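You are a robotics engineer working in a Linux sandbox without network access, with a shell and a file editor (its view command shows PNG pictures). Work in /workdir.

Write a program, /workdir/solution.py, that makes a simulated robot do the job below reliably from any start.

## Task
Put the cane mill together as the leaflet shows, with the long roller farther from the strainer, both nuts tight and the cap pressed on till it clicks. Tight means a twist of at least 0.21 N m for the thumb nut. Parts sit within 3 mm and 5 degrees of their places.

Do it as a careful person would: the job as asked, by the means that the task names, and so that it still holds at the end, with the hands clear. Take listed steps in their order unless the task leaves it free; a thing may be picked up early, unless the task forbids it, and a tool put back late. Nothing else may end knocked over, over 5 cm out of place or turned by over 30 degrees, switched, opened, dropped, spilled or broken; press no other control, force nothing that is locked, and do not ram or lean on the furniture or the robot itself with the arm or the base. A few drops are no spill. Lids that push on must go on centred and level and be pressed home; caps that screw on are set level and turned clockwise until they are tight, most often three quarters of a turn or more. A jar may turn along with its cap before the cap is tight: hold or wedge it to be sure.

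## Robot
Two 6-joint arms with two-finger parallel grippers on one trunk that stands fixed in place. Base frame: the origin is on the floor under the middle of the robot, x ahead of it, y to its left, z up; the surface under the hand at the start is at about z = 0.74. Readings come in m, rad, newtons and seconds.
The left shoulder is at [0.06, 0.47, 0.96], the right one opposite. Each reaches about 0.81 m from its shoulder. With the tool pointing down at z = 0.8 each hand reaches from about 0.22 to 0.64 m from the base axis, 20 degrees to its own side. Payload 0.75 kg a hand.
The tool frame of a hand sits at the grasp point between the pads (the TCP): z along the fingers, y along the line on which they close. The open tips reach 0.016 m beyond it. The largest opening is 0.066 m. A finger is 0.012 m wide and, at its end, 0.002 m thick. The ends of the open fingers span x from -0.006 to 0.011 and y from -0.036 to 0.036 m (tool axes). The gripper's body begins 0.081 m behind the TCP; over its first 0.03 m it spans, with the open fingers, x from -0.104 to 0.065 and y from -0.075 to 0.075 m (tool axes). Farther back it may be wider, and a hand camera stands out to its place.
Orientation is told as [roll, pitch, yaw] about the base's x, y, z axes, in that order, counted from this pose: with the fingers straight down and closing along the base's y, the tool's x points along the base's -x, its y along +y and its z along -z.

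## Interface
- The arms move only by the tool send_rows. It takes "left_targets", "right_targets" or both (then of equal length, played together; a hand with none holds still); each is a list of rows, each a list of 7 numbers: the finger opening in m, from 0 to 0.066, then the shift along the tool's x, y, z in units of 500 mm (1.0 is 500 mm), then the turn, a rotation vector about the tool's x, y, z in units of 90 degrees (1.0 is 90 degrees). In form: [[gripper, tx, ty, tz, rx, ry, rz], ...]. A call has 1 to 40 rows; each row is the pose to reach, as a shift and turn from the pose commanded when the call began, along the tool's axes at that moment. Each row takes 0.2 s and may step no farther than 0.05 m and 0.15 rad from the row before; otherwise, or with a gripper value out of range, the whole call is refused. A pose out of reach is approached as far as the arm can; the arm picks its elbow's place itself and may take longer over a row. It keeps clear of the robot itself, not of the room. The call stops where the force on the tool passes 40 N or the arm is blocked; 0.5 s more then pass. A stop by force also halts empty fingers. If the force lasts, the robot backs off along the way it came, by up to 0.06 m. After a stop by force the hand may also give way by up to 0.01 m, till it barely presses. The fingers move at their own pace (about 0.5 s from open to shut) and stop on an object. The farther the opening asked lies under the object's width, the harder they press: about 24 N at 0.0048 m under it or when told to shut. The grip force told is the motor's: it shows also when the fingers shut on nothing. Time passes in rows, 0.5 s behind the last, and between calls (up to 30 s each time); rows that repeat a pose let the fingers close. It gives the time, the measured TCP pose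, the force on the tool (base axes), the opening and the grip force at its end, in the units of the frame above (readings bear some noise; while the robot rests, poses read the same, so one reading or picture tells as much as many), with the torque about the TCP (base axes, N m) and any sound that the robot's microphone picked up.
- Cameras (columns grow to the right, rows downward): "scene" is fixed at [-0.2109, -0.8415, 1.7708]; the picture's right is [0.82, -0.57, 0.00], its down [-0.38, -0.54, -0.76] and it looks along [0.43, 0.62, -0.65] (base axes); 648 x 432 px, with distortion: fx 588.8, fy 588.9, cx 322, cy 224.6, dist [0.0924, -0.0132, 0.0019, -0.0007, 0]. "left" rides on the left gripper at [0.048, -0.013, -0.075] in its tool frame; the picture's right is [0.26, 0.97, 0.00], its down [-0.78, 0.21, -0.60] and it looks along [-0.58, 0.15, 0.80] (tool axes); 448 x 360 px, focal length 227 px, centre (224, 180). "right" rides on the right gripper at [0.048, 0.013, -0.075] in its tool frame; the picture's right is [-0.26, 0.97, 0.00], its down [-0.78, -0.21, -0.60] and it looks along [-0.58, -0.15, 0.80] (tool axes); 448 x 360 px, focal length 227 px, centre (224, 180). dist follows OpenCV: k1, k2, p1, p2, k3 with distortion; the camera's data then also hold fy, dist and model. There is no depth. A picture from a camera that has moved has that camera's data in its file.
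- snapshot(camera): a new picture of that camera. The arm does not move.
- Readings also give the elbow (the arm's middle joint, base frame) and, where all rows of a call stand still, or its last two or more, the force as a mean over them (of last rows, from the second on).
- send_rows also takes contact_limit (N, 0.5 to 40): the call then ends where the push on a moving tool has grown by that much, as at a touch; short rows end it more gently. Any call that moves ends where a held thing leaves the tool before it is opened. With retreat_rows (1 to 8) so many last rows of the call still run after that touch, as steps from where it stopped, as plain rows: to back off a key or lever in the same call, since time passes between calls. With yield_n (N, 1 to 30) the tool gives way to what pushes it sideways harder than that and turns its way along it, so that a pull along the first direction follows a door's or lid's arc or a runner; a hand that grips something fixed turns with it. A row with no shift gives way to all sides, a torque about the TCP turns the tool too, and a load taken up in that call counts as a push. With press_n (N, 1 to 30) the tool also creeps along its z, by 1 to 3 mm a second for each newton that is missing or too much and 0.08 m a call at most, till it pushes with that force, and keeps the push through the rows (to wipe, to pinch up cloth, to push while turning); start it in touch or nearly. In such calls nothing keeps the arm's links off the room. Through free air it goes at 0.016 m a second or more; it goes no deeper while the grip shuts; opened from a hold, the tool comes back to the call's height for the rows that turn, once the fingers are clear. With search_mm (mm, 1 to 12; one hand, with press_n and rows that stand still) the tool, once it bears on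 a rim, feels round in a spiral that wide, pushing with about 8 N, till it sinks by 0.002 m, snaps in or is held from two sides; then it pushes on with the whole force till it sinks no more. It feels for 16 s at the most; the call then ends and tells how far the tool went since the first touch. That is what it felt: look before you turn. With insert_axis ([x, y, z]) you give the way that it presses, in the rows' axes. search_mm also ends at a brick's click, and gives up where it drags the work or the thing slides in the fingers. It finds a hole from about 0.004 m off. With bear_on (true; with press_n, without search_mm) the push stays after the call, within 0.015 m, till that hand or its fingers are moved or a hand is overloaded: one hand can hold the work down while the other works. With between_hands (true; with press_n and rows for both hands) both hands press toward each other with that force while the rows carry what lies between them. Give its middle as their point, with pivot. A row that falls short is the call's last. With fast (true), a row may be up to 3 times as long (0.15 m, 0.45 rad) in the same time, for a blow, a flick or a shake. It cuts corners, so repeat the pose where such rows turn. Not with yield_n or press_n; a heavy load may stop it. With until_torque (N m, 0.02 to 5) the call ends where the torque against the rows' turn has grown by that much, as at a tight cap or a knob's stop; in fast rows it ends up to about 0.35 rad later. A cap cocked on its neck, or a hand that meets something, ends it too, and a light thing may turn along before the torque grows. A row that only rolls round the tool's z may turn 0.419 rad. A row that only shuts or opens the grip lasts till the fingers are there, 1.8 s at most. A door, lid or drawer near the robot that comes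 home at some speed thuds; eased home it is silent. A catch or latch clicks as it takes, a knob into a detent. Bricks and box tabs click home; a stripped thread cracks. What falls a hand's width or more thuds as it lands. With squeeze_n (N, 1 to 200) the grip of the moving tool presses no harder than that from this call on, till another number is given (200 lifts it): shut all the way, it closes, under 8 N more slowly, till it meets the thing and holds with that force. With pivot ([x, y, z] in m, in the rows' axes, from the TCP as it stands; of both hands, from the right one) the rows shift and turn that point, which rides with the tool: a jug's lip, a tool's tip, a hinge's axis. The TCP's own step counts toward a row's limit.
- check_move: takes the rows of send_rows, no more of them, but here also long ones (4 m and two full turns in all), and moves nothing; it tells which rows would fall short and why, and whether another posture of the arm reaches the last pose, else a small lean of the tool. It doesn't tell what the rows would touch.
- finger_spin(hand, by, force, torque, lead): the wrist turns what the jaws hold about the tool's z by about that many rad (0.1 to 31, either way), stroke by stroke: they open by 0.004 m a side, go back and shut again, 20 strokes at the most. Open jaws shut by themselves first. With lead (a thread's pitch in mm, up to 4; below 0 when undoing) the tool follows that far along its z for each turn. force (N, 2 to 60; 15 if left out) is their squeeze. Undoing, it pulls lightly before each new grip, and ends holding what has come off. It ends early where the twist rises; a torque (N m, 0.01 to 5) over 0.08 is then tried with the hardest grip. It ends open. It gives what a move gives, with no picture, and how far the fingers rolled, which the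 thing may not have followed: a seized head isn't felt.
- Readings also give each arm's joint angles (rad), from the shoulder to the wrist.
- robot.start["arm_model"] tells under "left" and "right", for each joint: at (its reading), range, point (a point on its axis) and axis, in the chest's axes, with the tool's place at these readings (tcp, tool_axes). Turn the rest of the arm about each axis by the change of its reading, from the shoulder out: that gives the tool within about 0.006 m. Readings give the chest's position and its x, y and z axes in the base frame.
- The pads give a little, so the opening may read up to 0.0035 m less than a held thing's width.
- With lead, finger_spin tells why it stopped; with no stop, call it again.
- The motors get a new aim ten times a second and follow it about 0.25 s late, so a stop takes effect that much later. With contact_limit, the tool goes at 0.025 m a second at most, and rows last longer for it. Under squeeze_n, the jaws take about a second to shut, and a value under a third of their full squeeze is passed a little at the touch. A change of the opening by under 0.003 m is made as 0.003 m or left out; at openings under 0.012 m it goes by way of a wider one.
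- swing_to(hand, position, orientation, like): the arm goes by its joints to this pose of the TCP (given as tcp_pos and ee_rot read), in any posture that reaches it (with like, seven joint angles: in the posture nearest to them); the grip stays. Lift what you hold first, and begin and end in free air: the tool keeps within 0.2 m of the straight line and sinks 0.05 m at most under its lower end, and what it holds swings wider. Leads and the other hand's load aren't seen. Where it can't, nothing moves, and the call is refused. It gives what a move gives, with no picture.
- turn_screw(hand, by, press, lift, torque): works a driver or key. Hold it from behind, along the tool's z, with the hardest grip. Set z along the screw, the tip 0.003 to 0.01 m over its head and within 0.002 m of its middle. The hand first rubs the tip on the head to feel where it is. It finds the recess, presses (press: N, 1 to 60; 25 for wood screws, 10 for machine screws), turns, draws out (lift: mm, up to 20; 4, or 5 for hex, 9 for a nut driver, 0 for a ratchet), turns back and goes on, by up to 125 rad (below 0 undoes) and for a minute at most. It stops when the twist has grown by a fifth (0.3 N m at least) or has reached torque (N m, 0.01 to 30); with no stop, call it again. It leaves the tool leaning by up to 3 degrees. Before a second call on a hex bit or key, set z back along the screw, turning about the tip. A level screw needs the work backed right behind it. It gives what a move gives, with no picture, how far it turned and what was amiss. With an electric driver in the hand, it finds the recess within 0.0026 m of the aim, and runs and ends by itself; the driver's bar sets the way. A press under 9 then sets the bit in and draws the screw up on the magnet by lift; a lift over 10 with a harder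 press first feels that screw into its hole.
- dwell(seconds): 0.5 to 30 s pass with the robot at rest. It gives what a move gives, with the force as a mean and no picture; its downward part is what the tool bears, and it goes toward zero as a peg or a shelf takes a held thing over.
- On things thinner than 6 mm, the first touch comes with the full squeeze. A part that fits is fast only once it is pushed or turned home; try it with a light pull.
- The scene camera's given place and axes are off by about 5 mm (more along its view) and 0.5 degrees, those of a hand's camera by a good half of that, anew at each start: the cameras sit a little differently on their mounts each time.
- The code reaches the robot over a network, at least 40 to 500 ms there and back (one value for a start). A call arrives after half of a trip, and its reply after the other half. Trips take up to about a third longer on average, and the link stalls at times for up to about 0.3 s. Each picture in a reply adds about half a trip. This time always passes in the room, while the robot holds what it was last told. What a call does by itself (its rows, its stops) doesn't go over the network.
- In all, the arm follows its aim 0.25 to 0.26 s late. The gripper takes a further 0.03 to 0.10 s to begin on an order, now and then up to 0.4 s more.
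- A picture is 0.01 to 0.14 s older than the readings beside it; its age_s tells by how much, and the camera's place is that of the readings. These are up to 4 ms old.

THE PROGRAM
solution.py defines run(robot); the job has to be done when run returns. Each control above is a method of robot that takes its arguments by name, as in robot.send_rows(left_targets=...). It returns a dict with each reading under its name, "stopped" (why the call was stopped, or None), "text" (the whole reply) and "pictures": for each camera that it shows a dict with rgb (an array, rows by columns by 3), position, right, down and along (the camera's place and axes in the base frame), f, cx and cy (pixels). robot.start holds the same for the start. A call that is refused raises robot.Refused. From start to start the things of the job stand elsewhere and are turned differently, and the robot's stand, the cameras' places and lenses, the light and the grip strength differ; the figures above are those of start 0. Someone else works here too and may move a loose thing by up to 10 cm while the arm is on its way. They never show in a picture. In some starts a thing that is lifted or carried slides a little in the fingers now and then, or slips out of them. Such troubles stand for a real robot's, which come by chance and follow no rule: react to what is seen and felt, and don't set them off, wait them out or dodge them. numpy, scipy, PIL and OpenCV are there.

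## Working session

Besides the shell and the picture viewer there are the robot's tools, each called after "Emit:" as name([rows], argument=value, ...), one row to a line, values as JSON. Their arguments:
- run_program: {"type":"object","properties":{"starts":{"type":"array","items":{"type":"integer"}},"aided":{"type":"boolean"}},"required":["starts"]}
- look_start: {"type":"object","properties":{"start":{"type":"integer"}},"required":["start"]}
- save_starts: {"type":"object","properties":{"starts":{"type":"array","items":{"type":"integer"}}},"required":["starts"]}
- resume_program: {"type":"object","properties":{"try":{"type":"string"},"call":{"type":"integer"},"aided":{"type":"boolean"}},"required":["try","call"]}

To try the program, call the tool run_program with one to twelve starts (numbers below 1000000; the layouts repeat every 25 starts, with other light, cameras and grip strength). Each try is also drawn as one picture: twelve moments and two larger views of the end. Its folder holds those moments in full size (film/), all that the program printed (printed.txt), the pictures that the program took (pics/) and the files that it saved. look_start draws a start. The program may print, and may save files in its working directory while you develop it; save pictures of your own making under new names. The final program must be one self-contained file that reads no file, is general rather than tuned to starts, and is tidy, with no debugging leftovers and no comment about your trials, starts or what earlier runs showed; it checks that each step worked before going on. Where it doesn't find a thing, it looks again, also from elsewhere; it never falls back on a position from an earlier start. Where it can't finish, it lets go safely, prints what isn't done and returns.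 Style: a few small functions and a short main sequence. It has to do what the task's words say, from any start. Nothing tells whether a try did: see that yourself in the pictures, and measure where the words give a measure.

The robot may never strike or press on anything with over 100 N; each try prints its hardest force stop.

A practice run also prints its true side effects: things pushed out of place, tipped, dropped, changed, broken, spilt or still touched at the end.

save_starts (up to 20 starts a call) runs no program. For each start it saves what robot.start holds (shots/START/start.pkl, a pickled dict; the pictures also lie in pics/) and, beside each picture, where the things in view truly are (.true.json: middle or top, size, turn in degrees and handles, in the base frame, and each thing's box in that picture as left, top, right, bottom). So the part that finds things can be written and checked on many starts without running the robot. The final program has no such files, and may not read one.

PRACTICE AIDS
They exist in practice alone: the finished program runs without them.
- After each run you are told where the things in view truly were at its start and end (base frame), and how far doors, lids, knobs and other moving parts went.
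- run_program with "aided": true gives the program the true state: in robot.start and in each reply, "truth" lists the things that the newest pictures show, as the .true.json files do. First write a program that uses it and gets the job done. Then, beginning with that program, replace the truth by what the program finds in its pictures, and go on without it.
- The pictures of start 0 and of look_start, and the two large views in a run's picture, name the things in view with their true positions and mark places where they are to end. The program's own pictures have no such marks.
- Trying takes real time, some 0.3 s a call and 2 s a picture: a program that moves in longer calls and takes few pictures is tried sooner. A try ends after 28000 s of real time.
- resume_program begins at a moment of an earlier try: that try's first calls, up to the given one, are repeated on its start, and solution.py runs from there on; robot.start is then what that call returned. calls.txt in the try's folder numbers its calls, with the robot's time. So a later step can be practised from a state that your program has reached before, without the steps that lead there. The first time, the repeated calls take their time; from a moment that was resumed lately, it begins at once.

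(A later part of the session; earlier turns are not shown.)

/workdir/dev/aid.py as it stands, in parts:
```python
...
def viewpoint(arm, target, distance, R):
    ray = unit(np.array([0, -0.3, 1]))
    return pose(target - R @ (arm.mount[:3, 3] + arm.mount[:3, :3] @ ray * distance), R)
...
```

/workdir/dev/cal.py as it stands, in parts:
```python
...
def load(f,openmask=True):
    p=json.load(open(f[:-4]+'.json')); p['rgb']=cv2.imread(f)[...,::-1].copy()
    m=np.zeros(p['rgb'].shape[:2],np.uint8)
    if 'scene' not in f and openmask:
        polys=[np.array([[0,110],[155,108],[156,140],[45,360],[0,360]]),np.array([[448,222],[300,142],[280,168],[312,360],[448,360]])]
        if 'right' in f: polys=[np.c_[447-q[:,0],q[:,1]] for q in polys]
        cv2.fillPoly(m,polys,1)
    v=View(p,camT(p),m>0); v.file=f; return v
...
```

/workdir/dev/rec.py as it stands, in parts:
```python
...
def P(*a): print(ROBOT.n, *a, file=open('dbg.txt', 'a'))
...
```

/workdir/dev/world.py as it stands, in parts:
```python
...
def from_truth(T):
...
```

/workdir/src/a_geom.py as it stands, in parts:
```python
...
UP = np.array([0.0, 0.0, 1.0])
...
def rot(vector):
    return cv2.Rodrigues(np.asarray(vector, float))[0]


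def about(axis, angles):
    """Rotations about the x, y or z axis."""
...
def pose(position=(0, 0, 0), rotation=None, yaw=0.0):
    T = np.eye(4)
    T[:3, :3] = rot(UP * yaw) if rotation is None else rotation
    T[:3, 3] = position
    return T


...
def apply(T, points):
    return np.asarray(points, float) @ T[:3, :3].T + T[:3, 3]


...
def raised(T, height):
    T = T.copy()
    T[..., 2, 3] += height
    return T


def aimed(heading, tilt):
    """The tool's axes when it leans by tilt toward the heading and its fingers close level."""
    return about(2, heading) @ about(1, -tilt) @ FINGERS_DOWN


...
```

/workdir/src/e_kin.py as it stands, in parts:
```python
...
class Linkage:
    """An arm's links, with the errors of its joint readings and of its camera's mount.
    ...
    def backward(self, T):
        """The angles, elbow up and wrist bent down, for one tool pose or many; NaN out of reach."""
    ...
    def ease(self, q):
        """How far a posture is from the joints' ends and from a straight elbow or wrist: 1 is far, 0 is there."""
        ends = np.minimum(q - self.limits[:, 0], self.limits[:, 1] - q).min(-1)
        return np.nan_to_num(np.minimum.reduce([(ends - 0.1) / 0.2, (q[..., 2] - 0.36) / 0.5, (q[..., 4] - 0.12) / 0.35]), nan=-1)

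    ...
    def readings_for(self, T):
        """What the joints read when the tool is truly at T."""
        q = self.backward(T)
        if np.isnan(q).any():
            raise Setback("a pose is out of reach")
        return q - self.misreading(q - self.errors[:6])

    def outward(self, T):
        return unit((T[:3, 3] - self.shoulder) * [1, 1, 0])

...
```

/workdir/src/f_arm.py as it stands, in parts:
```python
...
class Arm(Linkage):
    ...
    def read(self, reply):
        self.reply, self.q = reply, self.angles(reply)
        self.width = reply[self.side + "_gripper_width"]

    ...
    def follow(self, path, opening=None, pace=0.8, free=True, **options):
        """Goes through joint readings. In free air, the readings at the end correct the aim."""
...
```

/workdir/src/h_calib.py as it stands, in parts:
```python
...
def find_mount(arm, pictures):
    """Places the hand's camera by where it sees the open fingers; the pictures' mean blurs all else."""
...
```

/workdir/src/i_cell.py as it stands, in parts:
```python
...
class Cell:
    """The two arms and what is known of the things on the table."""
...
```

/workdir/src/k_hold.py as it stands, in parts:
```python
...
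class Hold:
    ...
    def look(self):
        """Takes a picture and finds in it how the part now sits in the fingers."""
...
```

```bash
cd /workdir && cat src/m_steps.py src/n_nuts.py dev/aid.py dev/x18.py dev/world.py dev/rec.py build.py dev/layouts.py
```

```text
# ---------------------------------------------------------------- putting parts in their seats

class Seat:
    """A part's place in the mill, the heights over it at which the part may catch, the height to let go at (mm),
    and the roller whose shaft it goes over."""

    def __init__(self, kind, place, gates, drop=3.5, shaft=None):
        self.kind, self.place, self.gates, self.drop = kind, pose(np.array(place) * MM), np.array(gates) * MM, drop * MM
        self.rise, self.shaft = self.gates[0] + 0.012, shaft


LONG, SHORT = "long roller", "short roller"
SEATS = ([Seat("bush", (0, y, 47), [11], 9) for y in (SEAT_Y, -SEAT_Y)] + [Seat("strainer", (-46.2, -71.9, 31.7), [12])]
         + [Seat(SHORT, (0, -SEAT_Y, 50.3), [16.5]), Seat(LONG, (0, SEAT_Y, 50.3), [16.5])]
         + [Seat("guide", (-51, 0, 43.6), [15]), Seat("bridge", (0, 0, 136), [70, 25])]
         + [Seat("bush", (0, SEAT_Y, 135.9), [70, 59], 15, LONG), Seat("bush", (0, -SEAT_Y, 135.9), [42], 15, SHORT)]
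         + [Seat("nut", (0, y, 146.6), [14], 10) for y in (POST_Y, -POST_Y)]
         + [Seat("gear", (0, SEAT_Y, 155), [50.5, 40], 5, LONG), Seat("gear", (0, -SEAT_Y, 155), [22.6], 5, SHORT)]
         + [Seat("crank", (0, SEAT_Y, 177), [28.5, 18], 5, LONG), Seat("cap", (0, SEAT_Y, 194), [11.5], 8, LONG)])
KEYED = ("gear", "crank")


class Insertion:
    """Brings a held part into its seat, by where the hand's camera sees the mill."""

    def __init__(self, hold, seat, seen=None):
        self.hold, self.cell, self.seat, self.blind = hold, hold.cell, seat, seen is not None and seat.kind == "bridge"
        self.place = inverse(self.cell.mill) @ hold.goal
        self.seen = self.cell.mill if seen is None else seen
        hold.goal = self.seen @ self.place

    def look(self):
        hold = self.hold
        view = hold.look()
        cover = hold.shape.at(hold.arm.tool)
        self.seen = self.cell.sight_mill(view, self.seen, cover, 0.05 if self.blind else 1)
        hold.goal = self.seen @ self.place
        if self.seat.shaft:
            shaft = self.cell.sight_turn(view, self.cell.seated(self.seat.shaft)[0], self.seen, cover)
            turn = wrap(yaw_of(inverse(hold.goal) @ shaft), np.pi / 2) * (self.seat.kind in KEYED)
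            self.place = self.place @ pose(yaw=turn)
            hold.goal = self.seen @ self.place
            hold.goal[:2, 3] = apply(shaft, [0, 0, 0.13])[:2]
        P(' mill', mm(difference(self.seen, self.cell.mill))[:3], 'f %.2f' % self.cell.found, 'ERR', mm(self.hold.error))  # dbg

    def approach(self):
        hold, gate = self.hold, self.seat.gates[0]
        hold.hover(gate + 0.012)
        self.look()
        if hold.error[2] > gate + 0.035:
            hold.step(hold.error[2] - 0.008)
        hold.step(min(hold.error[2] - 0.002, gate + 0.009))
        self.look()

    def thread(self, gate):
        hold = self.hold
        for count, probe in enumerate(PROBES):
            if count:
                hold.arm.relax()
                hold.step(gate + 0.005, probe)
                self.look()
            hold.centre(gate + 0.002, probe, 4 if gate == self.seat.gates[0] else 3)
            truth(hold.part, hold.goal)  # dbg
            if hold.sink(max(gate - 0.003, self.seat.drop), probe):
                return
        raise Setback(f"the {self.seat.kind} does not go in")

    def mesh(self, other):
        """Turns the held gear, and its roller with it, till its teeth stand over the other gear's gaps."""
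        hold, roller = self.hold, self.cell.seated(self.seat.shaft)[0]
        hold.sink(0.016)
        self.cell.sight_turn(hold.look(), other, self.seen, hold.shape.at(hold.arm.tool))
        turn = wrap(np.pi / 12 - yaw_of(inverse(self.cell.mill) @ other.pose) - yaw_of(self.place), np.pi / 6)
        P(' mesh %.1f' % np.degrees(turn))  # dbg
        self.place, roller.pose = self.place @ pose(yaw=turn), roller.pose @ pose(yaw=turn)
        hold.goal = hold.goal @ pose(yaw=turn + np.clip(turn, -0.07, 0.07))
        hold.arm.glide(hold.tool_for(0.014))
        hold.goal = hold.goal @ pose(yaw=-np.clip(turn, -0.07, 0.07))

    def finish(self):
        hold = self.hold
        for height in np.linspace(hold.error[2], self.seat.drop, 1 + int(np.ceil(max(hold.error[2] - self.seat.drop, 0) / 0.009)))[1:]:
            hold.sink(height)
        hold.look(); P(' bias', mm((hold.error[:3]) @ about(2, yaw_of(hold.arm.tool @ pose(rotation=FINGERS_DOWN)))))  # dbg
        hold.release()
        hold.part.pose, hold.part.seated = self.cell.mill @ self.place, True


def inspect(cell, arm, part, seen):
    """Rises off a seated part and measures how far it is from its place."""
    arm.follow(arm.column(arm.q)[1:3], max(arm.opening, 0.03))
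    view = arm.look()
    seen = cell.sight_mill(view, seen, part.shape, without=part)
    place = seen @ inverse(cell.mill) @ part.pose
    T, found, _ = fit(SHAPES[part.kind], place, [view], [0.0007, 0.0007, 0.004, 0.04, 0.04, 0.1], cell.assembly(part).at(seen), search=6)
    note('placed', arm, view, part.kind, T, found, cell)  # dbg
    P(' placed', mm(difference(T, place)), 'f %.2f %.2f' % (cell.found, found)); truth(part)  # dbg
    part.pose = part.pose @ pose(yaw=yaw_of(inverse(place) @ T))
    return difference(T, place), found


def press(arm, point, opening, force, sways):
    """Sets the fingertips down on a point and leans on it."""
    axes = arm.tool[:3, :3]
    corners = np.array([[8.6, 0, 16], [-1.2, 0, 16]]) * MM
    weights = np.exp(-(corners - corners.mean(0)) @ axes[2] / 0.001)
    tip = weights @ corners / weights.sum()
    T, ahead = pose(point - axes @ tip, axes), unit(np.cross(axes[:, 1], UP))
    ahead *= np.sign(ahead @ arm.outward(T))
    arm.glide(raised(T, 0.018))
    arm.nudge(raised(T, 0.011), tip, opening=opening)
    arm.nudge(raised(T, 0.007), tip)
    arm.nudge(raised(T, 0.002), tip)
    err = lambda A: mm((apply(A, tip) - point) @ np.c_[ahead, np.cross(UP, ahead), UP]); before = err(arm.tool)  # dbg
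    pressed = arm.lean(force, tip, [ahead * sway for sway in sways])
    P(' leant', before, err(pressed))  # dbg
    return apply(pressed, tip)[2] - point[2]


# ---------------------------------------------------------------- turning the nuts down

LEAD, THREAD, NUT_OPENING = 1.25 * MM / (2 * np.pi), 7.5 * MM, 0.042
STROKE_STEP, FIRM_TWIST, TIGHT_TWIST = 0.1, 0.3, 0.42
STROKE_TILTS = (0, 15, 22, 30, 38, 45)  # dbg


def longest_run(flags):
    bounds = np.flatnonzero(np.diff(np.r_[0, flags, 0])).reshape(-1, 2)
    return slice(*max(bounds, key=np.diff, default=(0, 0)))


def plan_stroke(cell, nut):
    """The arm that can make the longest clockwise stroke round a nut, and its tool poses in the nut's frame."""
    terrain, choices = cell.terrain(nut), []
    for arm, tilt in itertools.product(cell.arms, np.radians(STROKE_TILTS)):
        x, y, _ = arm.outward(nut.pose) @ nut.pose[:3, :3]
        pad, height = PAD * [tilt > 0, 1, 1], 0.0055 + 0.005 * (np.cos(tilt) + np.sin(tilt))
        tools = np.array([pose(height * UP - axes @ pad, axes) for axes in aimed(np.arctan2(y, x) - np.arange(-2.8, 2.8, STROKE_STEP), tilt)])
        stroke = tools[longest_run(merits(arm, terrain, raised(nut.pose, 0.003) @ tools, NUT_OPENING, 0.01) > 0.15)]
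        choices.append((len(stroke) - 6 * tilt, arm, stroke))
    return max(choices, key=lambda choice: choice[0])[1:]


class Tightening:
    """Turns a nut down its post: in long strokes while it is high, then in short steps, reading the twist."""

    def __init__(self, cell, nut, height):
        self.arm, self.stroke = plan_stroke(cell, nut)
        self.height, self.at, self.last = height, len(self.stroke) // 2, len(self.stroke) - 1
        P(' stroke', self.arm.side, len(self.stroke), 'tilt %.0f' % np.degrees(np.pi - tilt_of(self.stroke[0])))  # dbg
        cell.use(self.arm)
        cell.travel(self.arm, raised(nut.pose, self.height + 0.025) @ self.stroke[self.at], cell.terrain())
        self.seen = cell.sight_mill(self.arm.look(), cell.mill)
        self.place = self.seen @ inverse(cell.mill) @ nut.pose
        self.arm.glide(self.tool_at(self.at), NUT_OPENING)

    def tool_at(self, index):
        return raised(self.place, max(self.height, 0)) @ self.stroke[index]

    def swing(self, end, **options):
        way = 1 if end > self.at else -1
        path, self.at = [self.arm.readings_for(self.tool_at(index)) for index in range(self.at, end + way, way)[1:]], end
        self.arm.follow(path, pace=0.95, **options)

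    def let_go(self):
        self.arm.grip(NUT_OPENING, 1)
        self.arm.relax()

    def regrip(self):
        self.let_go()
        self.swing(0)
        for _ in range(3):
            if np.linalg.norm(difference(self.arm.tool @ pose(PAD), self.tool_at(0) @ pose(PAD))[:3]) < 0.0025:
                break
            self.arm.nudge(self.tool_at(0), leeway=(0.008, 0.05))
        self.arm.grip(0, 1)
        if not 0.025 < self.arm.width < 0.033:
            raise Setback("the fingers missed the nut")

    def turn(self, steps):
        """Turns the nut by at most so many steps. Gives the twist (N m) at the end."""
        if self.at == self.last or self.arm.opening > 0:
            self.regrip()
        first, steps = self.at, min(steps, self.last - self.at)
        try:
            self.swing(first + steps, free=False, **({"until_torque": 0.2} if steps > 2 else {}))
            twist = self.arm.reply[self.arm.side + "_wrist_torque"][2]
        except Setback:
            self.at = int(np.argmax(np.sum(self.stroke[:, :3, :3] * (inverse(self.place) @ self.arm.tool)[:3, :3], (1, 2))))
            twist = FIRM_TWIST
            self.let_go()
        self.height -= (self.at - first) * STROKE_STEP * LEAD
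        P(' turned', steps, mm(self.height), 'w', mm(self.arm.width), mm(difference(self.arm.tool, self.tool_at(self.at))[:3]), twist)  # dbg
        return twist

    def run(self):
        """Tells whether the nut got tight. Pads that slip over its lobes have twisted it as hard as they can."""
        twists = np.zeros(1)
        while twists[-1] < TIGHT_TWIST and np.sum(twists[-14:] > FIRM_TWIST) < 6 and self.height > -0.002:
            free_run = int((self.height / LEAD - 1.8) / STROKE_STEP)
            twists = np.r_[twists, self.turn(1 if twists[-6:].max() > FIRM_TWIST - 0.04 else max(free_run, 2))]
        self.let_go()
        return self.height > -0.002
def note(what, arm, v, kind, T, f, c):
    ROBOT.views.append(dict(what=what, call=ROBOT.n, side=arm.side, q=v.q, camera=v.camera, mount=arm.mount, errors=arm.errors, width=arm.width, kind=kind, T=T, f=f, picture=v.picture, mask=v.mask,
                            placed=[(p.kind, inverse(c.mill) @ p.pose) for p in c.parts if p.seated]))
def truth(part, near=None):
    T = [t for t in ROBOT.truth if NAMES.get(t['name']) == part.kind]
    if T:
        t = min(T, key=lambda t: np.linalg.norm(t['centre'] - (part.pose if near is None else near)[:3, 3])); P('  TRUTH', t['centre'], t['yaw'], t.get('tilt'), t['foot_top_z'])
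def viewpoint(arm, target, distance, R):
    ray = unit(np.array([0, -0.3, 1]))
    return pose(target - R @ (arm.mount[:3, 3] + arm.mount[:3, :3] @ ray * distance), R)
def learn(s):
    views = []; ter = s.terrain(); target = apply(s.mill, [0, 0, 0.05])
    for arm in s.arms: find_mount(arm, [ROBOT.start['pictures'][arm.side]]); s.park(arm)
    for arm in s.arms:
        mine = []; d = arm.outward(s.mill); az = np.arctan2(d[1], d[0])
        for dist, head, tilt, spin in ((.42, 0, .3, 0), (.3, .7, .25, .5), (.27, 0, .3, 1.0), (.26, 0, .45, 0), (.27, 0, .3, -1.0), (.3, -.7, .25, -.5), (.36, 0, .6, 0)):
            for extra in (0, .1, .2, .3, .4):
                T = viewpoint(arm, target, dist, aimed(az + head, tilt + extra) @ rot(UP * spin)); T = raised(T, max(0, .97 - T[2, 3]))
                if arm.ease(arm.backward(T)) > .4: break
            else: P('no view'); continue
            arm.follow([arm.readings_for(T)]); mine.append(arm.look())
        find_mount(arm, [v.picture for v in mine]); views += [(arm, v) for v in mine]; s.park(arm)
    for rd in range(3):
        S = []; F = []
        for arm, v in views:
            v.camera = arm.true_pose(v.q) @ arm.mount
            if rd == 0:
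                tries = [fit(BASE, moved(s.mill, turn=v.camera[:3, 2] * a), [v], [.015] * 3 + [.04] * 3, search=28, reaches=(8, 6, 4, 2)) for a in (-.06, 0, .06)]
                T, f, c = max(tries, key=lambda t: t[1])
            else: T, f, c = fit(BASE, s.mill, [v], [.005] * 3 + [.015] * 3, reaches=(5, 3, 2))
            S.append((arm, v.q, inverse(v.camera) @ T)); F.append(f)
        s.mill = calibrate(s.arms, S, s.mill)
    r = np.array([difference(a.true_pose(q) @ a.mount @ z @ MILL_MIDDLE, s.mill @ MILL_MIDDLE) for a, q, z in S])
    P('mill', mm(s.mill[:2, 3]), mm(yaw_of(s.mill)), 'res', mm(r.std(0)), 'found', np.round(np.mean(F), 2))
def begin(robot):
    c = Cell(robot); c.mill, parts, c.fixtures = from_truth(robot.start['truth']); c.parts = [Part(k, T) for k, T, _ in parts]
    c.fixtures.append(block(-36, 36, -85, 85, 0, 24).at(c.mill @ pose([.06, .275, 0]))); learn(c); return c
def fetch(c, seat, goals):
    k = seat.kind
    if k in KEYED: goals = turns_of(k, pose(goals[0][:3, 3], c.seated(seat.shaft)[0].pose[:3, :3]))
    for attempt in range(3):
        plan, part = max(((plan_carry(c.arms, c.terrain(p), k, p.pose, goals, seat.rise, seat.drop - .0025), p) for p in c.parts if p.kind == k and not p.seated), key=lambda t: t[0].score)
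        arm = plan.arm; P('=====', SEATS.index(seat), k, arm.side, np.round(plan.info, 2), 'w', plan.grip.width); seen = None
        if k == 'bridge':
            c.use(arm); c.travel(arm, raised(plan.goal @ plan.tool, seat.gates[0]), c.terrain()); seen = c.sight_mill(arm.look(), c.mill); P(' rehearsed', mm(difference(seen, c.mill)), c.found)
        try: hold = take(c, part, plan)
        except Setback as e:
            P('setback', e); t = min((t for t in from_truth(ROBOT.truth)[1] if t[0] == k), key=lambda t: np.linalg.norm(t[1][:3, 3] - part.pose[:3, 3])); part.pose = t[1]
            arm.glide(raised(arm.tool, .01), OPEN); continue
        hold.lift(); hold.choose_goal(goals, seat.drop - .0025, seat.rise); return Insertion(hold, seat, seen)
def experiment(robot):
    global STROKE_TILTS
    st = resumed(); c = st['c']; part = st['part']; arm = c.arms[1]
    arm.read(robot.start); arm.relax(); arm.grip(.042, 1); arm.follow(arm.column(arm.q)[1:3])
    STROKE_TILTS = (38,)
    t = Tightening(c, part, .0); t.stroke = t.stroke[max(t.at - 11, 0):t.at + 11]; t.at = min(t.at, 11); t.last = len(t.stroke) - 1
    w = t.turn
    def turn(n): r = w(n); truth(part); return r
    t.turn = turn
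    P('tight', t.run()); inspect(c, t.arm, part, t.seen)
    for r in (LONG, SHORT):
        p = c.seated(r)[0]; P(r, np.degrees(yaw_of(p.pose))); tt = [t for t in ROBOT.truth if t['name'] == r][0]; p.pose = pose(p.pose[:3, 3], yaw=np.radians(tt['yaw'] + 6))
    for i in range(11, 15):
        checkpoint('step', c=c, i=i); seat = SEATS[i]; k = seat.kind
        job = fetch(c, seat, turns_of(k, c.mill @ seat.place)); job.approach(); arm, part = job.hold.arm, job.hold.part
        checkpoint('over', c=c, i=i, job=job)
        for gate in seat.gates: job.thread(gate)
        if i == 12: job.mesh(c.seated('gear')[0])
        job.finish(); truth(part)
        if k == 'cap':
            checkpoint('cap', c=c, i=i, job=job); press(arm, apply(job.hold.goal, [0, 0, .021]), .003, 10, []); truth(part)
        inspect(c, arm, part, job.seen)
    checkpoint('step', c=c, i=15)
NAMES={'bronze bush':'bush','juice strainer':'strainer','feed guide':'guide','long roller':'long roller','short roller':'short roller','mill gear':'gear','mill bridge':'bridge','mill crank':'crank','thumb nut':'nut','shaft cap':'cap'}
MIDDLE={'bush':(0,0,9.5),'strainer':(0,0,20),'guide':(2,0,40),'long roller':(0,0,77.5),'short roller':(0,0,63.7),'gear':(0,0,11),'bridge':(0,0,5),'crank':(52.5,0,29),'nut':(0,0,8),'cap':(0,0,8.5)}
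def from_truth(T):
    parts=[];mill=None;others=[]
    for t in T:
        c=np.array(t['centre']); a=np.radians(t['yaw']); k=NAMES.get(t['name'])
        if 'base' in t['name']: mill=pose([c[0]+.018,c[1],TABLE_Z])
        elif k is None:
            s=np.array(t['size'])*500; others.append(block(-s[0],s[0],-s[1],s[1],-s[2],s[2]).at(pose(c,yaw=a)))
        else:
            R=rot(UP*(a+(np.pi/2 if k in('guide','bridge') else 0)))
            P=pose(c-R@np.array(MIDDLE[k])*MM,R)
            if t.get('tilt',0)<3: P[2,3]=TABLE_Z if abs(P[2,3]-TABLE_Z)<.003 else P[2,3]
            parts.append([k,P,t])
    return mill,parts,others
STEPS=[('bush',0,SEAT_Y,47),('bush',0,-SEAT_Y,47),('strainer',-46.2,-71.9,31.7),('long roller',0,SEAT_Y,50.3),('short roller',0,-SEAT_Y,50.3),('guide',-51,0,43.6),('bridge',0,0,136),
 ('bush',0,SEAT_Y,135.9),('bush',0,-SEAT_Y,135.9),('nut',0,POST_Y,146.6),('nut',0,-POST_Y,146.6),('gear',0,SEAT_Y,157),('gear',0,-SEAT_Y,157),('crank',0,SEAT_Y,178),('cap',0,SEAT_Y,195)]
import pickle, time, traceback, os
np.set_printoptions(precision=1, suppress=True, linewidth=200)
class Recorder:
    def __init__(s, robot):
        s.robot, s.start, s.Refused = robot, robot.start, robot.Refused; s.first = 0
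        s.log = [('start', {}, s.slim(robot.start))]; s.truth = robot.start.get('truth', []); s.last = robot.start; s.views = []
    @property
    def n(s): return s.first + len(s.log) - 1
    def slim(s, r):
        d = {a: b for a, b in r.items() if a != 'pictures'}
        d['pictures'] = {c: {a: b for a, b in p.items() if a != 'rgb'} for c, p in r['pictures'].items()}
        return d
    def __getattr__(s, n):
        def call(**k):
            r = getattr(s.robot, n)(**k)
            s.log.append((n, k, s.slim(r))); s.truth = r.get('truth', s.truth)
            if 'left_tcp_pos' in r: s.last = r
            return r
        return call
    def save(s):
        pickle.dump(s.log, open('log.pkl', 'wb')); pickle.dump(s.views, open('views.pkl', 'wb'))
class Dump(pickle.Pickler):
    def persistent_id(s, o):
        if isinstance(o, Recorder): return ('robot',)
        if isinstance(o, type) and globals().get(o.__name__) is o: return ('class', o.__name__)
        if isinstance(o, Grip): return next(('grip', k, g.index(o)) for k, g in GRIPS.items() if o in g)
class Undump(pickle.Unpickler):
    def persistent_load(s, p): return ROBOT if p[0] == 'robot' else globals()[p[1]] if p[0] == 'class' else GRIPS[p[1]][p[2]]
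def checkpoint(label, **state):
    Dump(open(f'ck_{ROBOT.n}.pkl', 'wb')).dump(state); P('#ck', label)
def resumed():
    if 'arm_model' in ROBOT.start and ROBOT.start.get('time_s', 1) == 0: return None
    d, n, *at = open('/workdir/dev/resume.txt').read().split(); ROBOT.first = int(at[0] if at else n)
    return Undump(open(f'/workdir/runs/{d}/ck_{n}.pkl', 'rb')).load()
def P(*a): print(ROBOT.n, *a, file=open('dbg.txt', 'a'))
def extra(r): return [l for l in r['text'].split('\n') if not l.startswith(('left_', 'right_', 'left joints', 'right joints', 'truth', 'chest', 'time', 'stops so'))] or ''
def mm(d): return np.round(np.asarray(d) * 1e3, 1)
def run(robot):
    global ROBOT
    ROBOT = r = Recorder(robot); t = time.time(); c = time.process_time()
    try: experiment(r)
    except Exception: print(traceback.format_exc()[-500:]); P(traceback.format_exc())
    r.save(); print('calls', r.n, 'real s', round(time.time() - t), 'cpu', round(time.process_time() - c))
import sys,glob
args=[a for a in sys.argv[1:] if a!='--final']
text=''.join(open(f).read() for f in sorted(glob.glob('/workdir/src/*.py')))
if '--final' in sys.argv: text=''.join(l for l in text.splitlines(True) if not l.rstrip().endswith('# dbg'))
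for n in args: text+='\n\n'+open(f'/workdir/dev/{n}.py').read()
compile(text,'solution.py','exec')
open('/workdir/solution.py','w').write(text)
import sys; sys.path.insert(0,'/workdir')
from lay2 import *
def layout(s):
    T=things(s)
    if s+25<40:
        for t in things(s+25):
            if not any(u['name']==t['name'] and np.linalg.norm(np.subtract(u['centre'],t['centre']))<.01 for u in T): T.append(t)
    return T
if __name__=='__main__':
  for s in range(25):
    T=layout(s); b=[t for t in T if 'base' in t['name']]
    L=np.array([.06,.47]);R=np.array([.06,-.47])
    d=lambda p:(np.linalg.norm(p[:2]-L),np.linalg.norm(p[:2]-R))
    far=[(t['name'].split()[-1][:5],'%.2f/%.2f'%d(np.array(t['centre']))) for t in T if min(d(np.array(t['centre'])))>.62 and 'base' not in t['name'] and 'leaf' not in t['name']]
    m=np.array(b[0]['centre'][:2])+[.018,0] if b else np.zeros(2)
    print(s,m.round(2),'L %.2f R %.2f'%d(m),len(T),far)
```

```bash
cd /workdir && ls runs | tr '\n' ' ' && cat dev/vw.py dev/src.py dev/mont.py dev/tplan.py d.sh && cat lay2.py && ls shots/3 shots/3/pics && python - <<'E'
import cv2,numpy as np
ims=[cv2.imread(f'shots/{s}/pics/000_scene.png') for s in (2,5,11,18,21,33)]
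cv2.imwrite('v/a.png',np.vstack([np.hstack(ims[:3]),np.hstack(ims[3:])]))
E
```

```text
003_start0 004_start0 005_start0 006_start0 006_start1 006_start8 007_start0 008_start0 009_start0 010_start0 010_start1 011_start0 012_start0 013_start0 014_start0 014_start1 014_start2 015_start1 016_start0 016_start1 017_start0 017_start1 018_start1 019_start0 020_start0 021_start0 021_start1 021_start2 021_start3 021_start4 021_start6 021_start7 021_start8 022_start0 022_start6 023_start0 024_start0 025_start0 026_start0 026_start4 026_start6 027_start6 028_start6 029_start6 030_start6 031_start6 032_start6 033_start6 034_start4 035_start6 036_start6 exec(open('/workdir/dev/src.py').read()); exec(open('/workdir/dev/cal.py').read().split('np.set_printoptions(precision=2,suppress=True,linewidth=200)')[1])
def views(run): return pickle.load(open(f'/workdir/runs/{run}/views.pkl','rb'))
def V(d): return View(d['picture'],d['camera'] if d['what']!='hand' else d['mount'],d['mask'])
def shape_of(d): return sum((SHAPES[k].at(T) for k,T in d['placed']),BASE) if d['kind']=='base' else SHAPES[d['kind']]
if __name__=='__main__':
    run,cols,scale,crop=sys.argv[1],int(sys.argv[2]),float(sys.argv[3]),int(sys.argv[4]); ims=[]
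    for a in sys.argv[5:]:
        n,w=a.split(':')
        for d in views(run):
            if d['call']==int(n) and d['what'][0]==w[0]:
                v=V(d); v.file='%9s.png'%a; ims.append(draw(v,[shape_of(d).at(d['T'])],scale,crop or None))
    sheet(ims,cols)
import glob,sys,pickle,time,json
sys.path.insert(0,'/workdir/dev')
for f in sorted(glob.glob('/workdir/src/*.py')): exec(compile(open(f).read(),f,'exec'))
np.set_printoptions(precision=2,suppress=True,linewidth=200)
import sys,glob
from PIL import Image,ImageDraw
def mont(files,out,cols=3,scale=1.5,rot=True,crop=None):
    ims=[]
    for p in files:
        a=Image.open(p).convert('RGB')
        if crop: a=a.crop(crop)
        if rot and 'scene' not in p: a=a.rotate(180)
        a=a.resize((int(a.width*scale),int(a.height*scale)),Image.BICUBIC)
        ImageDraw.Draw(a).text((3,3),p.split('/')[-1],fill=(255,0,255)); ims.append(a)
    w=max(a.width for a in ims);h=max(a.height for a in ims)
    im=Image.new('RGB',(w*cols,h*((len(ims)+cols-1)//cols)))
    for i,a in enumerate(ims): im.paste(a,((i%cols)*w,(i//cols)*h))
    im.save(out)
if __name__=='__main__':
    d=glob.glob(f'runs/{sys.argv[1]}*')[0]; cols=int(sys.argv[2]); sc=float(sys.argv[3])
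    fs=[f for a in sys.argv[4:] for f in sorted(glob.glob(f'{d}/pics/{a}*.png'))]
    mont(fs,'v/a.png',cols,sc)
exec(open('/workdir/dev/src.py').read()); exec(open('/workdir/dev/world.py').read())
from layouts import layout
for s in map(int,sys.argv[1:]):
    st=pickle.load(open(f'/workdir/shots/{s}/start.pkl','rb')); arms=[Linkage(st,h) for h in('left','right')]
    mill,parts,others=from_truth(layout(s)); t=time.time()
    if mill is None: mill=pose([.52,0,TABLE_Z])
    if not any(o.edges[:,0,1].mean()>mill[1,3]+.1 for o in others): others.append(block(-36,36,-85,85,0,24).at(mill@pose([.06,.275,0])))
    done=[]; out=[]
    for k,x,y,z in STEPS:
        G=mill@pose(np.array([x,y,z])*MM); best=None
        for p in parts:
            if p[0]==k:
                ter=Terrain([BASE.at(mill)]+others+done+[SHAPES[u[0]].at(u[1]) for u in parts if u is not p and u[2]['tilt']<3])
                pl=plan_carry(arms,ter,k,p[1],turns_of(k,G),(RISE[k] if not(k=='bush' and z>100) else 78)*MM)
                if best is None or pl.score>best[0].score: best=pl,p
        if best is None: out.append(k[:3]+':?'); done.append(SHAPES[k].at(G)); continue
        pl,p=best; parts=[u for u in parts if u is not p]; done.append(SHAPES[k].at(pl.goal if pl.arm else G))
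        out.append(k[:3]+(':LY' if p[2]['tilt']>3 else ':XX' if pl.arm is None else ':%s%d/%.0f,%.0f'%(pl.arm.side[0],pl.info[2],pl.info[0]*9,pl.info[1]*9)))
    print(s,' '.join(out),'%.0fs'%(time.time()-t))
#!/bin/bash
f=$(ls -d runs/*start${1:-*} | tail -1); echo $f; cut -c1-${3:-300} $f/dbg.txt | grep -v " see \|grasp err" | tail -${2:-40}
import json,glob,pickle,numpy as np,collections
def things(s):
    seen={}
    for c in ['scene','left','right']:
        for t in json.load(open(f'shots/{s}/pics/000_{c}.true.json'))['things']:
            seen.setdefault((t['name'],tuple(t['centre'])),t)
    return list(seen.values())
if __name__=='__main__':
  for s in range(40):
    T=things(s)
    print(s,[(t['name'][:5],t['centre'],t['tilt'],t['yaw'],t['foot_top_z']) for t in T if 'roller' in t['name']])
shots/3:
pics
start.pkl

shots/3/pics:
000_left.json
000_left.png
000_left.true.json
000_right.json
000_right.png
000_right.true.json
000_scene.json
000_scene.png
000_scene.true.json
```

View /workdir/v/a.png

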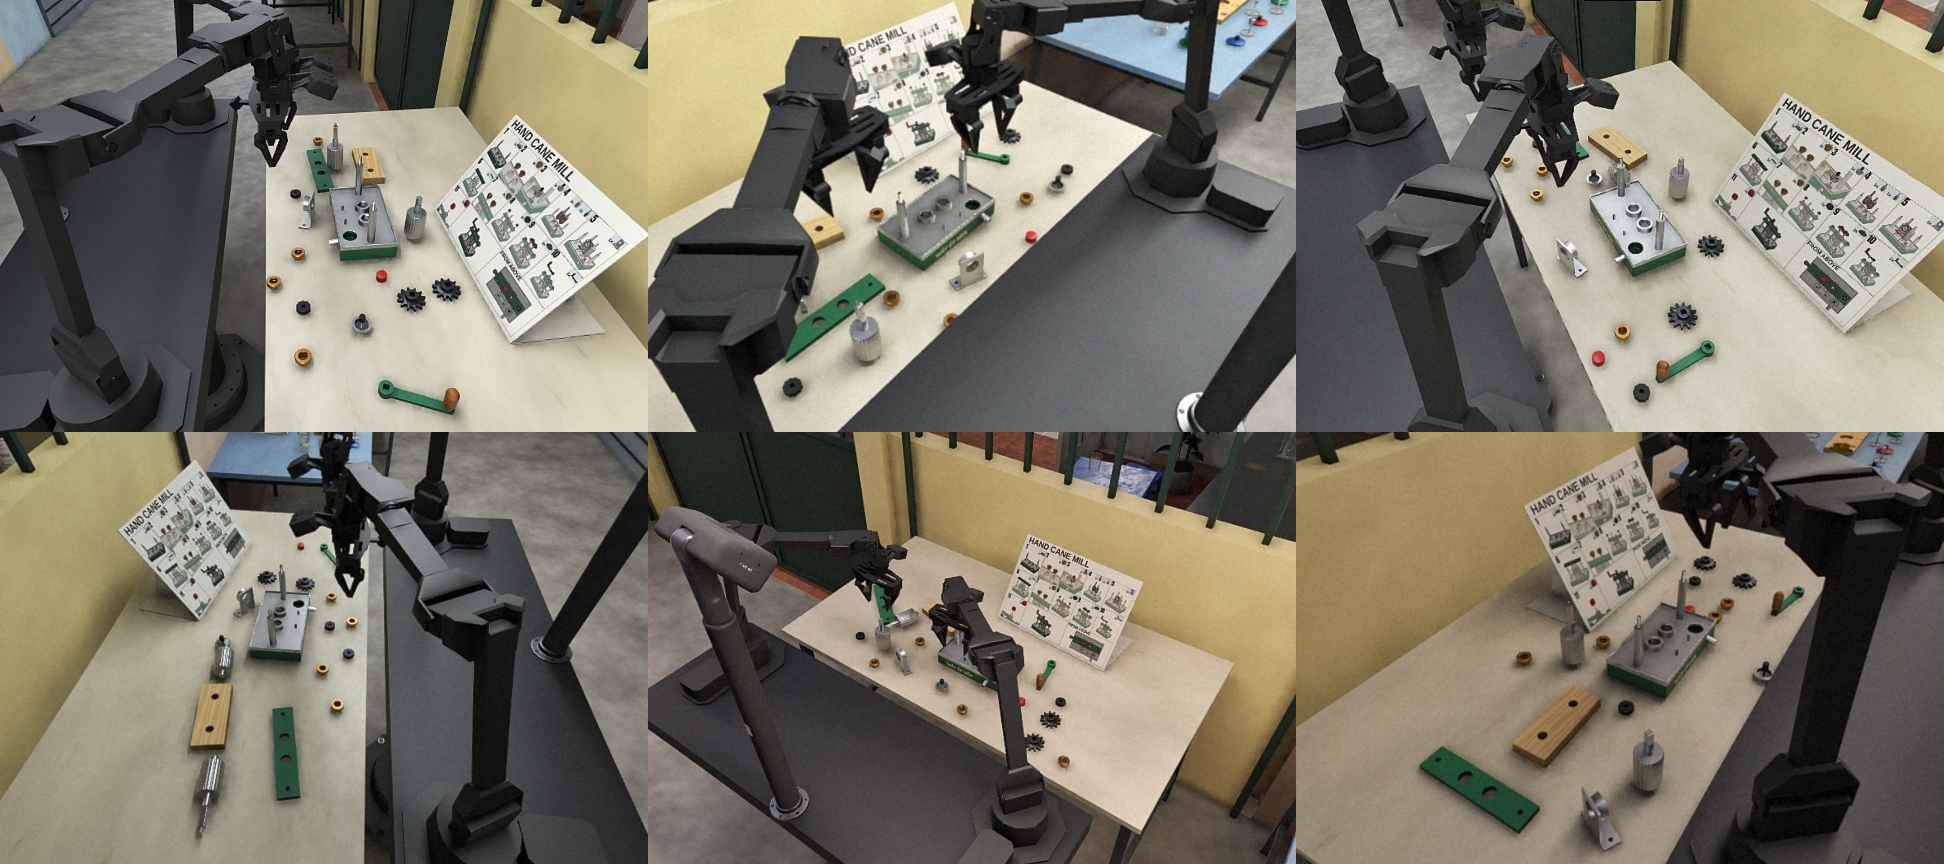

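```bash
cd /workdir && cat dev/slips.py && python dev/slips.py 2>&1 | tail -40; cat dev/cal.py | head -40; cat shots/3/pics/000_left.true.json | head -c 1500; nproc; free -m
```

```text
import pickle,glob
for f in sorted(glob.glob('runs/*/log.pkl')):
    try: L=pickle.load(open(f,'rb'))
    except Exception as e: continue
    grabs=0; held=False
    for i,(n,k,r) in enumerate(L):
        if n=='send_rows':
            side='left' if 'left_targets' in k else 'right'; rows=k[side+'_targets']
            h=rows[-1][0]==0
            if h and not held: grabs+=1; t0=r['time_s']
            held=h
            if r.get('stopped') and 'left the tool' in r['stopped']: print('   ',f,i,r['stopped'][:60],'grab',grabs,'after',round(r['time_s']-t0,1),r[side+'_tcp_pos'],len(rows))
    print(f,grabs,end='; ')
runs/004_start0/log.pkl 0; runs/005_start0/log.pkl 0; runs/006_start0/log.pkl 2; runs/006_start1/log.pkl 0; runs/006_start8/log.pkl 0; runs/007_start0/log.pkl 3;     runs/008_start0/log.pkl 64 stopped in row 8 (left hand): the held thing left the tool;  grab 2 after 5.1 [0.3222, 0.1022, 0.8621] 29
runs/008_start0/log.pkl 2; runs/009_start0/log.pkl 6; runs/010_start0/log.pkl 0; runs/010_start1/log.pkl 0; runs/011_start0/log.pkl 4; runs/012_start0/log.pkl 1; runs/013_start0/log.pkl 1; runs/014_start0/log.pkl 2; runs/014_start1/log.pkl 2; runs/014_start2/log.pkl 2; runs/015_start1/log.pkl 15; runs/016_start0/log.pkl 1; runs/016_start1/log.pkl 1; runs/017_start0/log.pkl 4; runs/017_start1/log.pkl 5;     runs/018_start1/log.pkl 10 stopped in row 7 (left hand): the held thing left the tool;  grab 1 after 16.4 [0.5389, 0.2309, 0.9118] 23
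runs/018_start1/log.pkl 1; runs/019_start0/log.pkl 1;     runs/020_start0/log.pkl 48 stopped in row 8 (left hand): the held thing left the tool;  grab 1 after 154.8 [0.5369, 0.6475, 0.7946] 9
runs/020_start0/log.pkl 1; runs/021_start0/log.pkl 0; runs/021_start1/log.pkl 0; runs/021_start2/log.pkl 0; runs/021_start3/log.pkl 0; runs/021_start4/log.pkl 0; runs/021_start6/log.pkl 0; runs/021_start7/log.pkl 0; runs/021_start8/log.pkl 0; runs/022_start0/log.pkl 4;     runs/022_start6/log.pkl 69 stopped in row 22 (left hand): the held thing left the tool; grab 2 after 8.0 [0.4684, -0.0335, 0.8815] 25
runs/022_start6/log.pkl 2; runs/023_start0/log.pkl 4; runs/024_start0/log.pkl 1; runs/025_start0/log.pkl 1;     runs/026_start0/log.pkl 84 stopped in row 9 (left hand): the held thing left the tool;  grab 2 after 18.7 [0.4684, -0.0186, 0.8646] 13
runs/026_start0/log.pkl 2; runs/026_start4/log.pkl 4; runs/026_start6/log.pkl 9; runs/027_start6/log.pkl 1; runs/028_start6/log.pkl 1; runs/029_start6/log.pkl 0; runs/030_start6/log.pkl 6; runs/031_start6/log.pkl 2; runs/032_start6/log.pkl 1;     runs/033_start6/log.pkl 154 stopped in row 25 (right hand): the held thing left the tool grab 28 after 5.8 [0.4687, -0.0832, 0.9245] 32
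    runs/033_start6/log.pkl 179 stopped in row 30 (right hand): the held thing left the tool grab 32 after 8.1 [0.4715, -0.0841, 0.9276] 32
runs/033_start6/log.pkl 34; runs/034_start4/log.pkl 0; runs/035_start6/log.pkl 3; runs/036_start6/log.pkl 3; import sys,json,glob,pickle,time
sys.path.insert(0,'/workdir/dev')
for f in ['a_geom','b_shape','d_fit']: exec(open(f'/workdir/src/{f}.py').read())
from scipy.optimize import least_squares
np.set_printoptions(precision=2,suppress=True,linewidth=200)
def camT(p): return pose(p['position'],Rotation.from_matrix(np.array([p['right'],p['down'],p['along']]).T).as_matrix())
def load(f,openmask=True):
    p=json.load(open(f[:-4]+'.json')); p['rgb']=cv2.imread(f)[...,::-1].copy()
    m=np.zeros(p['rgb'].shape[:2],np.uint8)
    if 'scene' not in f and openmask:
        polys=[np.array([[0,110],[155,108],[156,140],[45,360],[0,360]]),np.array([[448,222],[300,142],[280,168],[312,360],[448,360]])]
        if 'right' in f: polys=[np.c_[447-q[:,0],q[:,1]] for q in polys]
        cv2.fillPoly(m,polys,1)
    v=View(p,camT(p),m>0); v.file=f; return v
def draw(v,shapes,scale=2,crop=None,others=None,gam=1):
    a=cv2.resize((255*(v.rgb[...,::-1]/255.)**gam).astype(np.uint8),None,fx=scale,fy=scale,interpolation=cv2.INTER_CUBIC); U=[]
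    for s in shapes:
        P,_,_=outline(s,v,others,spacing=2); u=(v.project(P)+.5)*scale-.5; U.append(u)
        for x,y in u: cv2.circle(a,(int(x*16),int(y*16)),12,(255,0,255),-1,cv2.LINE_AA,4)
    if crop:
        U=np.concatenate(U); c=((U.min(0)+U.max(0))/2) if len(U) else np.array([0,0]); a=cv2.getRectSubPix(a,(crop,crop),(int(c[0]),int(c[1])))
    a=a[::-1,::-1].copy() if 'scene' not in getattr(v,'file','') else a
    cv2.putText(a,getattr(v,'file','')[-13:-4],(3,12),0,.4,(0,0,255)); return a
def sheet(ims,cols,out='/workdir/v/a.png'):
    h=max(a.shape[0] for a in ims);w=max(a.shape[1] for a in ims)
    S=np.zeros((h*((len(ims)+cols-1)//cols),w*cols,3),np.uint8)
    for i,a in enumerate(ims): S[i//cols*h:i//cols*h+a.shape[0],i%cols*w:i%cols*w+a.shape[1]]=a
    cv2.imwrite(out,S)
def shapefit(make,P,free,items,doubt,rounds=3,reach=2):
    """items: list of [view,T,guess]"""
    doubt=np.array(doubt)
    for rd in range(rounds):
        S=make(**P); dS=[(make(**{**P,k:P[k]+.05}).edges-S.edges)/.05 for k in free]
        H=np.eye(len(free))*1.0; g=np.zeros(len(free)); Q=[]
        for it in items:
            v,T,G=it; T,f,c=fit(S,T,[v],doubt,reaches=(reach+1,reach)); it[1]=T; Q.append(f)
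            ST=S.at(T); pts,n,e=outline(ST,v,spacing=2)
            if len(pts)<10: continue
            pl,w=edge_peaks(v,v.project(pts),n,reach); lk=w*np.exp(-.5*(pl/(.5*reach))**2); b=lk.argmax(1); i=np.arange(len(b)); r=pl[i,b]; w=lk[i,b]
            J=np.einsum('ni,nij->nj',n,pixel_jacobian(v,pts,T[:3,3]))
{"time_s": 0.0, "things": [{"name": "bronze bush", "centre": [0.309, -0.106, 0.75], "size": [0.032, 0.032, 0.019], "yaw": -4.0, "tilt": 0, "foot_top_z": [0.74, 0.759], "box": [47, 31, 74, 58]}, {"name": "bronze bush", "centre": [0.313, 0.203, 0.75], "size": [0.032, 0.032, 0.019], "yaw": 179.0, "tilt": 0, "foot_top_z": [0.74, 0.759], "box": [254, 80, 273, 101]}, {"name": "bronze bush", "centre": [0.454, -0.206, 0.75], "size": [0.032, 0.032, 0.019], "yaw": 18.0, "tilt": 0, "foot_top_z": [0.74, 0.759]}, {"name": "bronze bush", "centre": [0.366, -0.332, 0.75], "size": [0.032, 0.032, 0.019], "yaw": 105.0, "tilt": 0, "foot_top_z": [0.74, 0.759]}, {"name": "juice strainer", "centre": [0.632, -0.038, 0.76], "size": [0.041, 0.041, 0.04], "yaw": -81.0, "tilt": 0, "foot_top_z": [0.74, 0.78], "box": [112, 206, 131, 222]}, {"name": "feed guide", "centre": [0.334, 0.021, 0.78], "size": [0.074, 0.03, 0.08], "yaw": 117.0, "tilt": 0, "foot_top_z": [0.74, 0.82], "box": [119, 63, 178, 97]}, {"name": "long roller", "centre": [0.688, 0.222, 0.818], "size": [0.048, 0.048, 0.155], "yaw": -78.0, "tilt": 0, "foot_top_z": [0.74, 0.895], "box": [217, 233, 238, 292]}, {"name": "mill gear", "centre": [0.636, -0.383, 0.751], "size": [0.061, 0.061, 0.022], "yaw": 107.0, "tilt": 0, "foot_top_z": [0.74, 0.762]}, {"name": "short roller", "centre": [0.405, 0.386, 0.804], "size": [0.048, 0.048, 0.128], "yaw": 83.0, "tilt": 0, "foot_top_z": [0.74, 0.867], "box": [323, 145, 364, 178]}, {"name": "mill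 gear", "cent2
               total        used        free      shared  buff/cache   available
Mem:            3984         358        3642          13         205        3625
Swap:              0           0           0
```

```bash
cd /workdir && cat > dev/t1.py <<'E'
exec(open('/workdir/dev/src.py').read())
st=pickle.load(open('/workdir/shots/3/start.pkl','rb')); a=Linkage(st,'left'); print(a.limits, a.shoulder,a.upper,a.fore,a.hand)
for r,t in ((.2,-.3),(.22,-.2),(.25,-.1),(.28,0),(.38,0),(.38,.1),(.5,.25),(.52,.3)):
  for z in (1.0,1.03,1.06):
    T=pose(a.shoulder*[1,1,0]+[r,0,z],aimed(0,t)); q=a.backward(T); print(r,t,z,q,a.ease(q).round(2))
for s in range(0,40,3):
    st=pickle.load(open(f'/workdir/shots/{s}/start.pkl','rb')); print(s,st['left_tcp_pos'],st['right_tcp_pos'],st['chest position'],np.array(st['chest axes'])[0])
print(st.keys())
E
python dev/t1.py
```

```text
[[-3.05  3.05]
 [-1.82  1.22]
 [ 0.03  3.11]
 [-3.05  3.05]
 [-1.83  2.2 ]
 [-3.05  3.05]] [0.06 0.47 0.96] [ 0.06 -0.    0.3 ] 0.30000496619922085 0.1997111290347664
0.2 -0.3 1.0 [ 0.   -0.3   2.12  0.    1.62  0.  ] 2.38
0.2 -0.3 1.03 [ 0.   -0.32  2.03  0.    1.73  0.  ] 1.86
0.2 -0.3 1.06 [ 0.   -0.33  1.94  0.    1.83  0.  ] 1.35
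0.22 -0.2 1.0 [ 0.   -0.3   2.1   0.    1.54  0.  ] 2.79
0.22 -0.2 1.03 [ 0.   -0.32  2.02  0.    1.64  0.  ] 2.27
0.22 -0.2 1.06 [ 0.   -0.33  1.92  0.    1.75  0.  ] 1.77
0.25 -0.1 1.0 [ 0.   -0.27  2.06  0.    1.45  0.  ] 3.26
0.25 -0.1 1.03 [ 0.   -0.29  1.98  0.    1.55  0.  ] 2.74
0.25 -0.1 1.06 [ 0.   -0.29  1.88  0.    1.65  0.  ] 2.24
0.28 0 1.0 [ 0.   -0.24  2.03  0.    1.35  0.  ] 3.34
0.28 0 1.03 [ 0.   -0.25  1.94  0.    1.45  0.  ] 3.17
0.28 0 1.06 [ 0.   -0.26  1.85  0.    1.55  0.  ] 2.73
0.38 0 1.0 [0.   0.09 1.67 0.   1.39 0.  ] 2.61
0.38 0 1.03 [0.   0.07 1.58 0.   1.49 0.  ] 2.45
0.38 0 1.06 [0.   0.07 1.49 0.   1.59 0.  ] 2.25
0.38 0.1 1.0 [0.   0.02 1.75 0.   1.27 0.  ] 2.78
0.38 0.1 1.03 [0.   0.01 1.67 0.   1.37 0.  ] 2.61
0.38 0.1 1.06 [0.   0.   1.57 0.   1.47 0.  ] 2.43
0.5 0.25 1.0 [0.   0.33 1.35 0.   1.21 0.  ] 1.98
0.5 0.25 1.03 [0.   0.32 1.26 0.   1.31 0.  ] 1.8
0.5 0.25 1.06 [0.   0.32 1.15 0.   1.41 0.  ] 1.59
0.52 0.3 1.0 [0.   0.36 1.3  0.   1.18 0.  ] 1.88
0.52 0.3 1.03 [0.   0.36 1.21 0.   1.27 0.  ] 1.7
0.52 0.3 1.06 [0.   0.36 1.1  0.   1.38 0.  ] 1.48
0 [0.3356, 0.25, 1.0653] [0.3529, -0.0237, 0.9702] [-0.0001, -0.0001, 0.9601] [ 1. -0.  0.]
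3 [0.273, 0.0993, 1.0749] [0.3082, -0.1751, 1.0736] [-0.0001, -0.0, 0.96] [ 1. -0.  0.]
6 [0.2953, 0.1952, 1.1021] [0.3432, -0.0894, 1.0437] [-0.0001, 0.0002, 0.9602] [ 1. -0.  0.]
9 [0.4307, 0.2613, 0.9986] [0.2793, -0.0775, 1.0605] [-0.0001, 0.0001, 0.9601] [1. 0. 0.]
12 [0.3685, 0.2625, 1.0132] [0.3447, -0.0819, 1.0339] [-0.0, 0.0, 0.9601] [1. 0. 0.]
15 [0.2692, 0.1096, 1.0751] [0.3318, -0.123, 1.0] [0.0, 0.0002, 0.96] [1. 0. 0.]
18 [0.2813, 0.0716, 1.0664] [0.316, -0.1603, 1.0591] [0.0002, -0.0, 0.9599] [ 1. -0.  0.]
21 [0.3153, 0.1617, 1.0333] [0.3451, -0.0773, 0.971] [0.0001, -0.0001, 0.96] [1. 0. 0.]
24 [0.3513, 0.0438, 1.005] [0.3216, -0.2677, 1.0901] [-0.0001, -0.0002, 0.9599] [ 1. -0.  0.]
27 [0.3201, 0.1524, 1.0319] [0.3197, -0.1523, 1.0219] [0.0001, 0.0, 0.9603] [ 1. -0.  0.]
30 [0.2617, 0.1255, 1.0996] [0.3729, -0.1896, 1.0246] [-0.0001, -0.0001, 0.96] [ 1. -0.  0.]
33 [0.3108, 0.1704, 1.0905] [0.3322, -0.1222, 1.0132] [0.0002, 0.0001, 0.9601] [1. 0. 0.]
36 [0.3862, 0.159, 0.9719] [0.3633, -0.2076, 1.0223] [-0.0001, 0.0, 0.9601] [ 1. -0.  0.]
39 [0.2607, 0.1276, 1.086] [0.3448, -0.0793, 0.9706] [-0.0, 0.0001, 0.9601] [1. 0. 0.]
dict_keys(['stopped', 'text', 'time_s', 'left_tcp_pos', 'left_ee_rot', 'left_wrist_force', 'left_wrist_torque', 'left_gripper_width', 'left_gripper_force', 'left_joint angles', 'left_elbow', 'right_tcp_pos', 'right_ee_rot', 'right_wrist_force', 'right_wrist_torque', 'right_gripper_width', 'right_gripper_force', 'right_joint angles', 'right_elbow', 'chest position', 'chest axes', 'pictures', 'arm_model'])
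```

```bash
cd /workdir && cat > dev/x20.py <<'E'
ROUND = [(0.25, -0.15, 0), (0.25, -0.15, -55), (0.38, 0.05, -68), (0.38, 0.05, -42), (0.38, 0.05, -14), (0.38, 0.05, 10), (0.5, 0.25, -2), (0.5, 0.25, -26), (0.5, 0.25, -50)]
def posture(arm, reach, tilt, heading):
    heading = np.radians(heading) * np.sign(arm.shoulder[1])
    return arm.readings_for(pose(arm.shoulder * [1, 1, 0] + about(2, heading) @ [reach, 0, 1.03], aimed(heading, tilt)))
def experiment(robot):
    c = Cell(robot); out = []; mill = None; alltruth = []
    def snap(arm, what):
        v = arm.look(); out.append(dict(what=what, side=arm.side, q=v.q, picture=v.picture, width=arm.width)); alltruth.extend(ROBOT.truth)
    for arm in c.arms: find_mount(arm, [ROBOT.start['pictures'][arm.side]]); arm.follow([posture(arm, *ROUND[0])])
    for arm in c.arms:
        for p in ROUND: arm.follow([posture(arm, *p)]); snap(arm, 'round')
        mill = from_truth(alltruth)[0]
        target = apply(mill, [0, 0, 0.05]); d = arm.outward(mill); az = np.arctan2(d[1], d[0])
        for dist, head, tilt, spin in ((.42, 0, .3, 0), (.3, .7, .25, .5), (.27, 0, .3, 1.0), (.26, 0, .45, 0), (.27, 0, .3, -1.0), (.3, -.7, .25, -.5), (.36, 0, .6, 0)):
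            for extra in (0, .1, .2, .3, .4):
                T = viewpoint(arm, target, dist, aimed(az + head, tilt + extra) @ rot(UP * spin)); T = raised(T, max(0, .97 - T[2, 3]))
                if arm.ease(arm.backward(T)) > .4: break
            else: P('no view'); continue
            arm.follow([arm.readings_for(T)]); snap(arm, 'mill')
        arm.follow([posture(arm, *ROUND[0])])
    for o in out: o['picture'] = {**o['picture'], 'rgb': cv2.imencode('.png', o['picture']['rgb'])[1]}
    T = {(t['name'], tuple(t['centre'])): t for t in alltruth}
    pickle.dump(dict(start=robot.start, views=out, truth=list(T.values())), open('survey.pkl', 'wb'))
E
python build.py rec world aid x20 && (nohup sh -c 'for i in $(seq 1 60); do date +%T; free -m | head -2 | tail -1; top -bn1 | head -12 | tail -6; sleep 10; done' > /tmp/top.log 2>&1 &)
```

```text
(no output)
```

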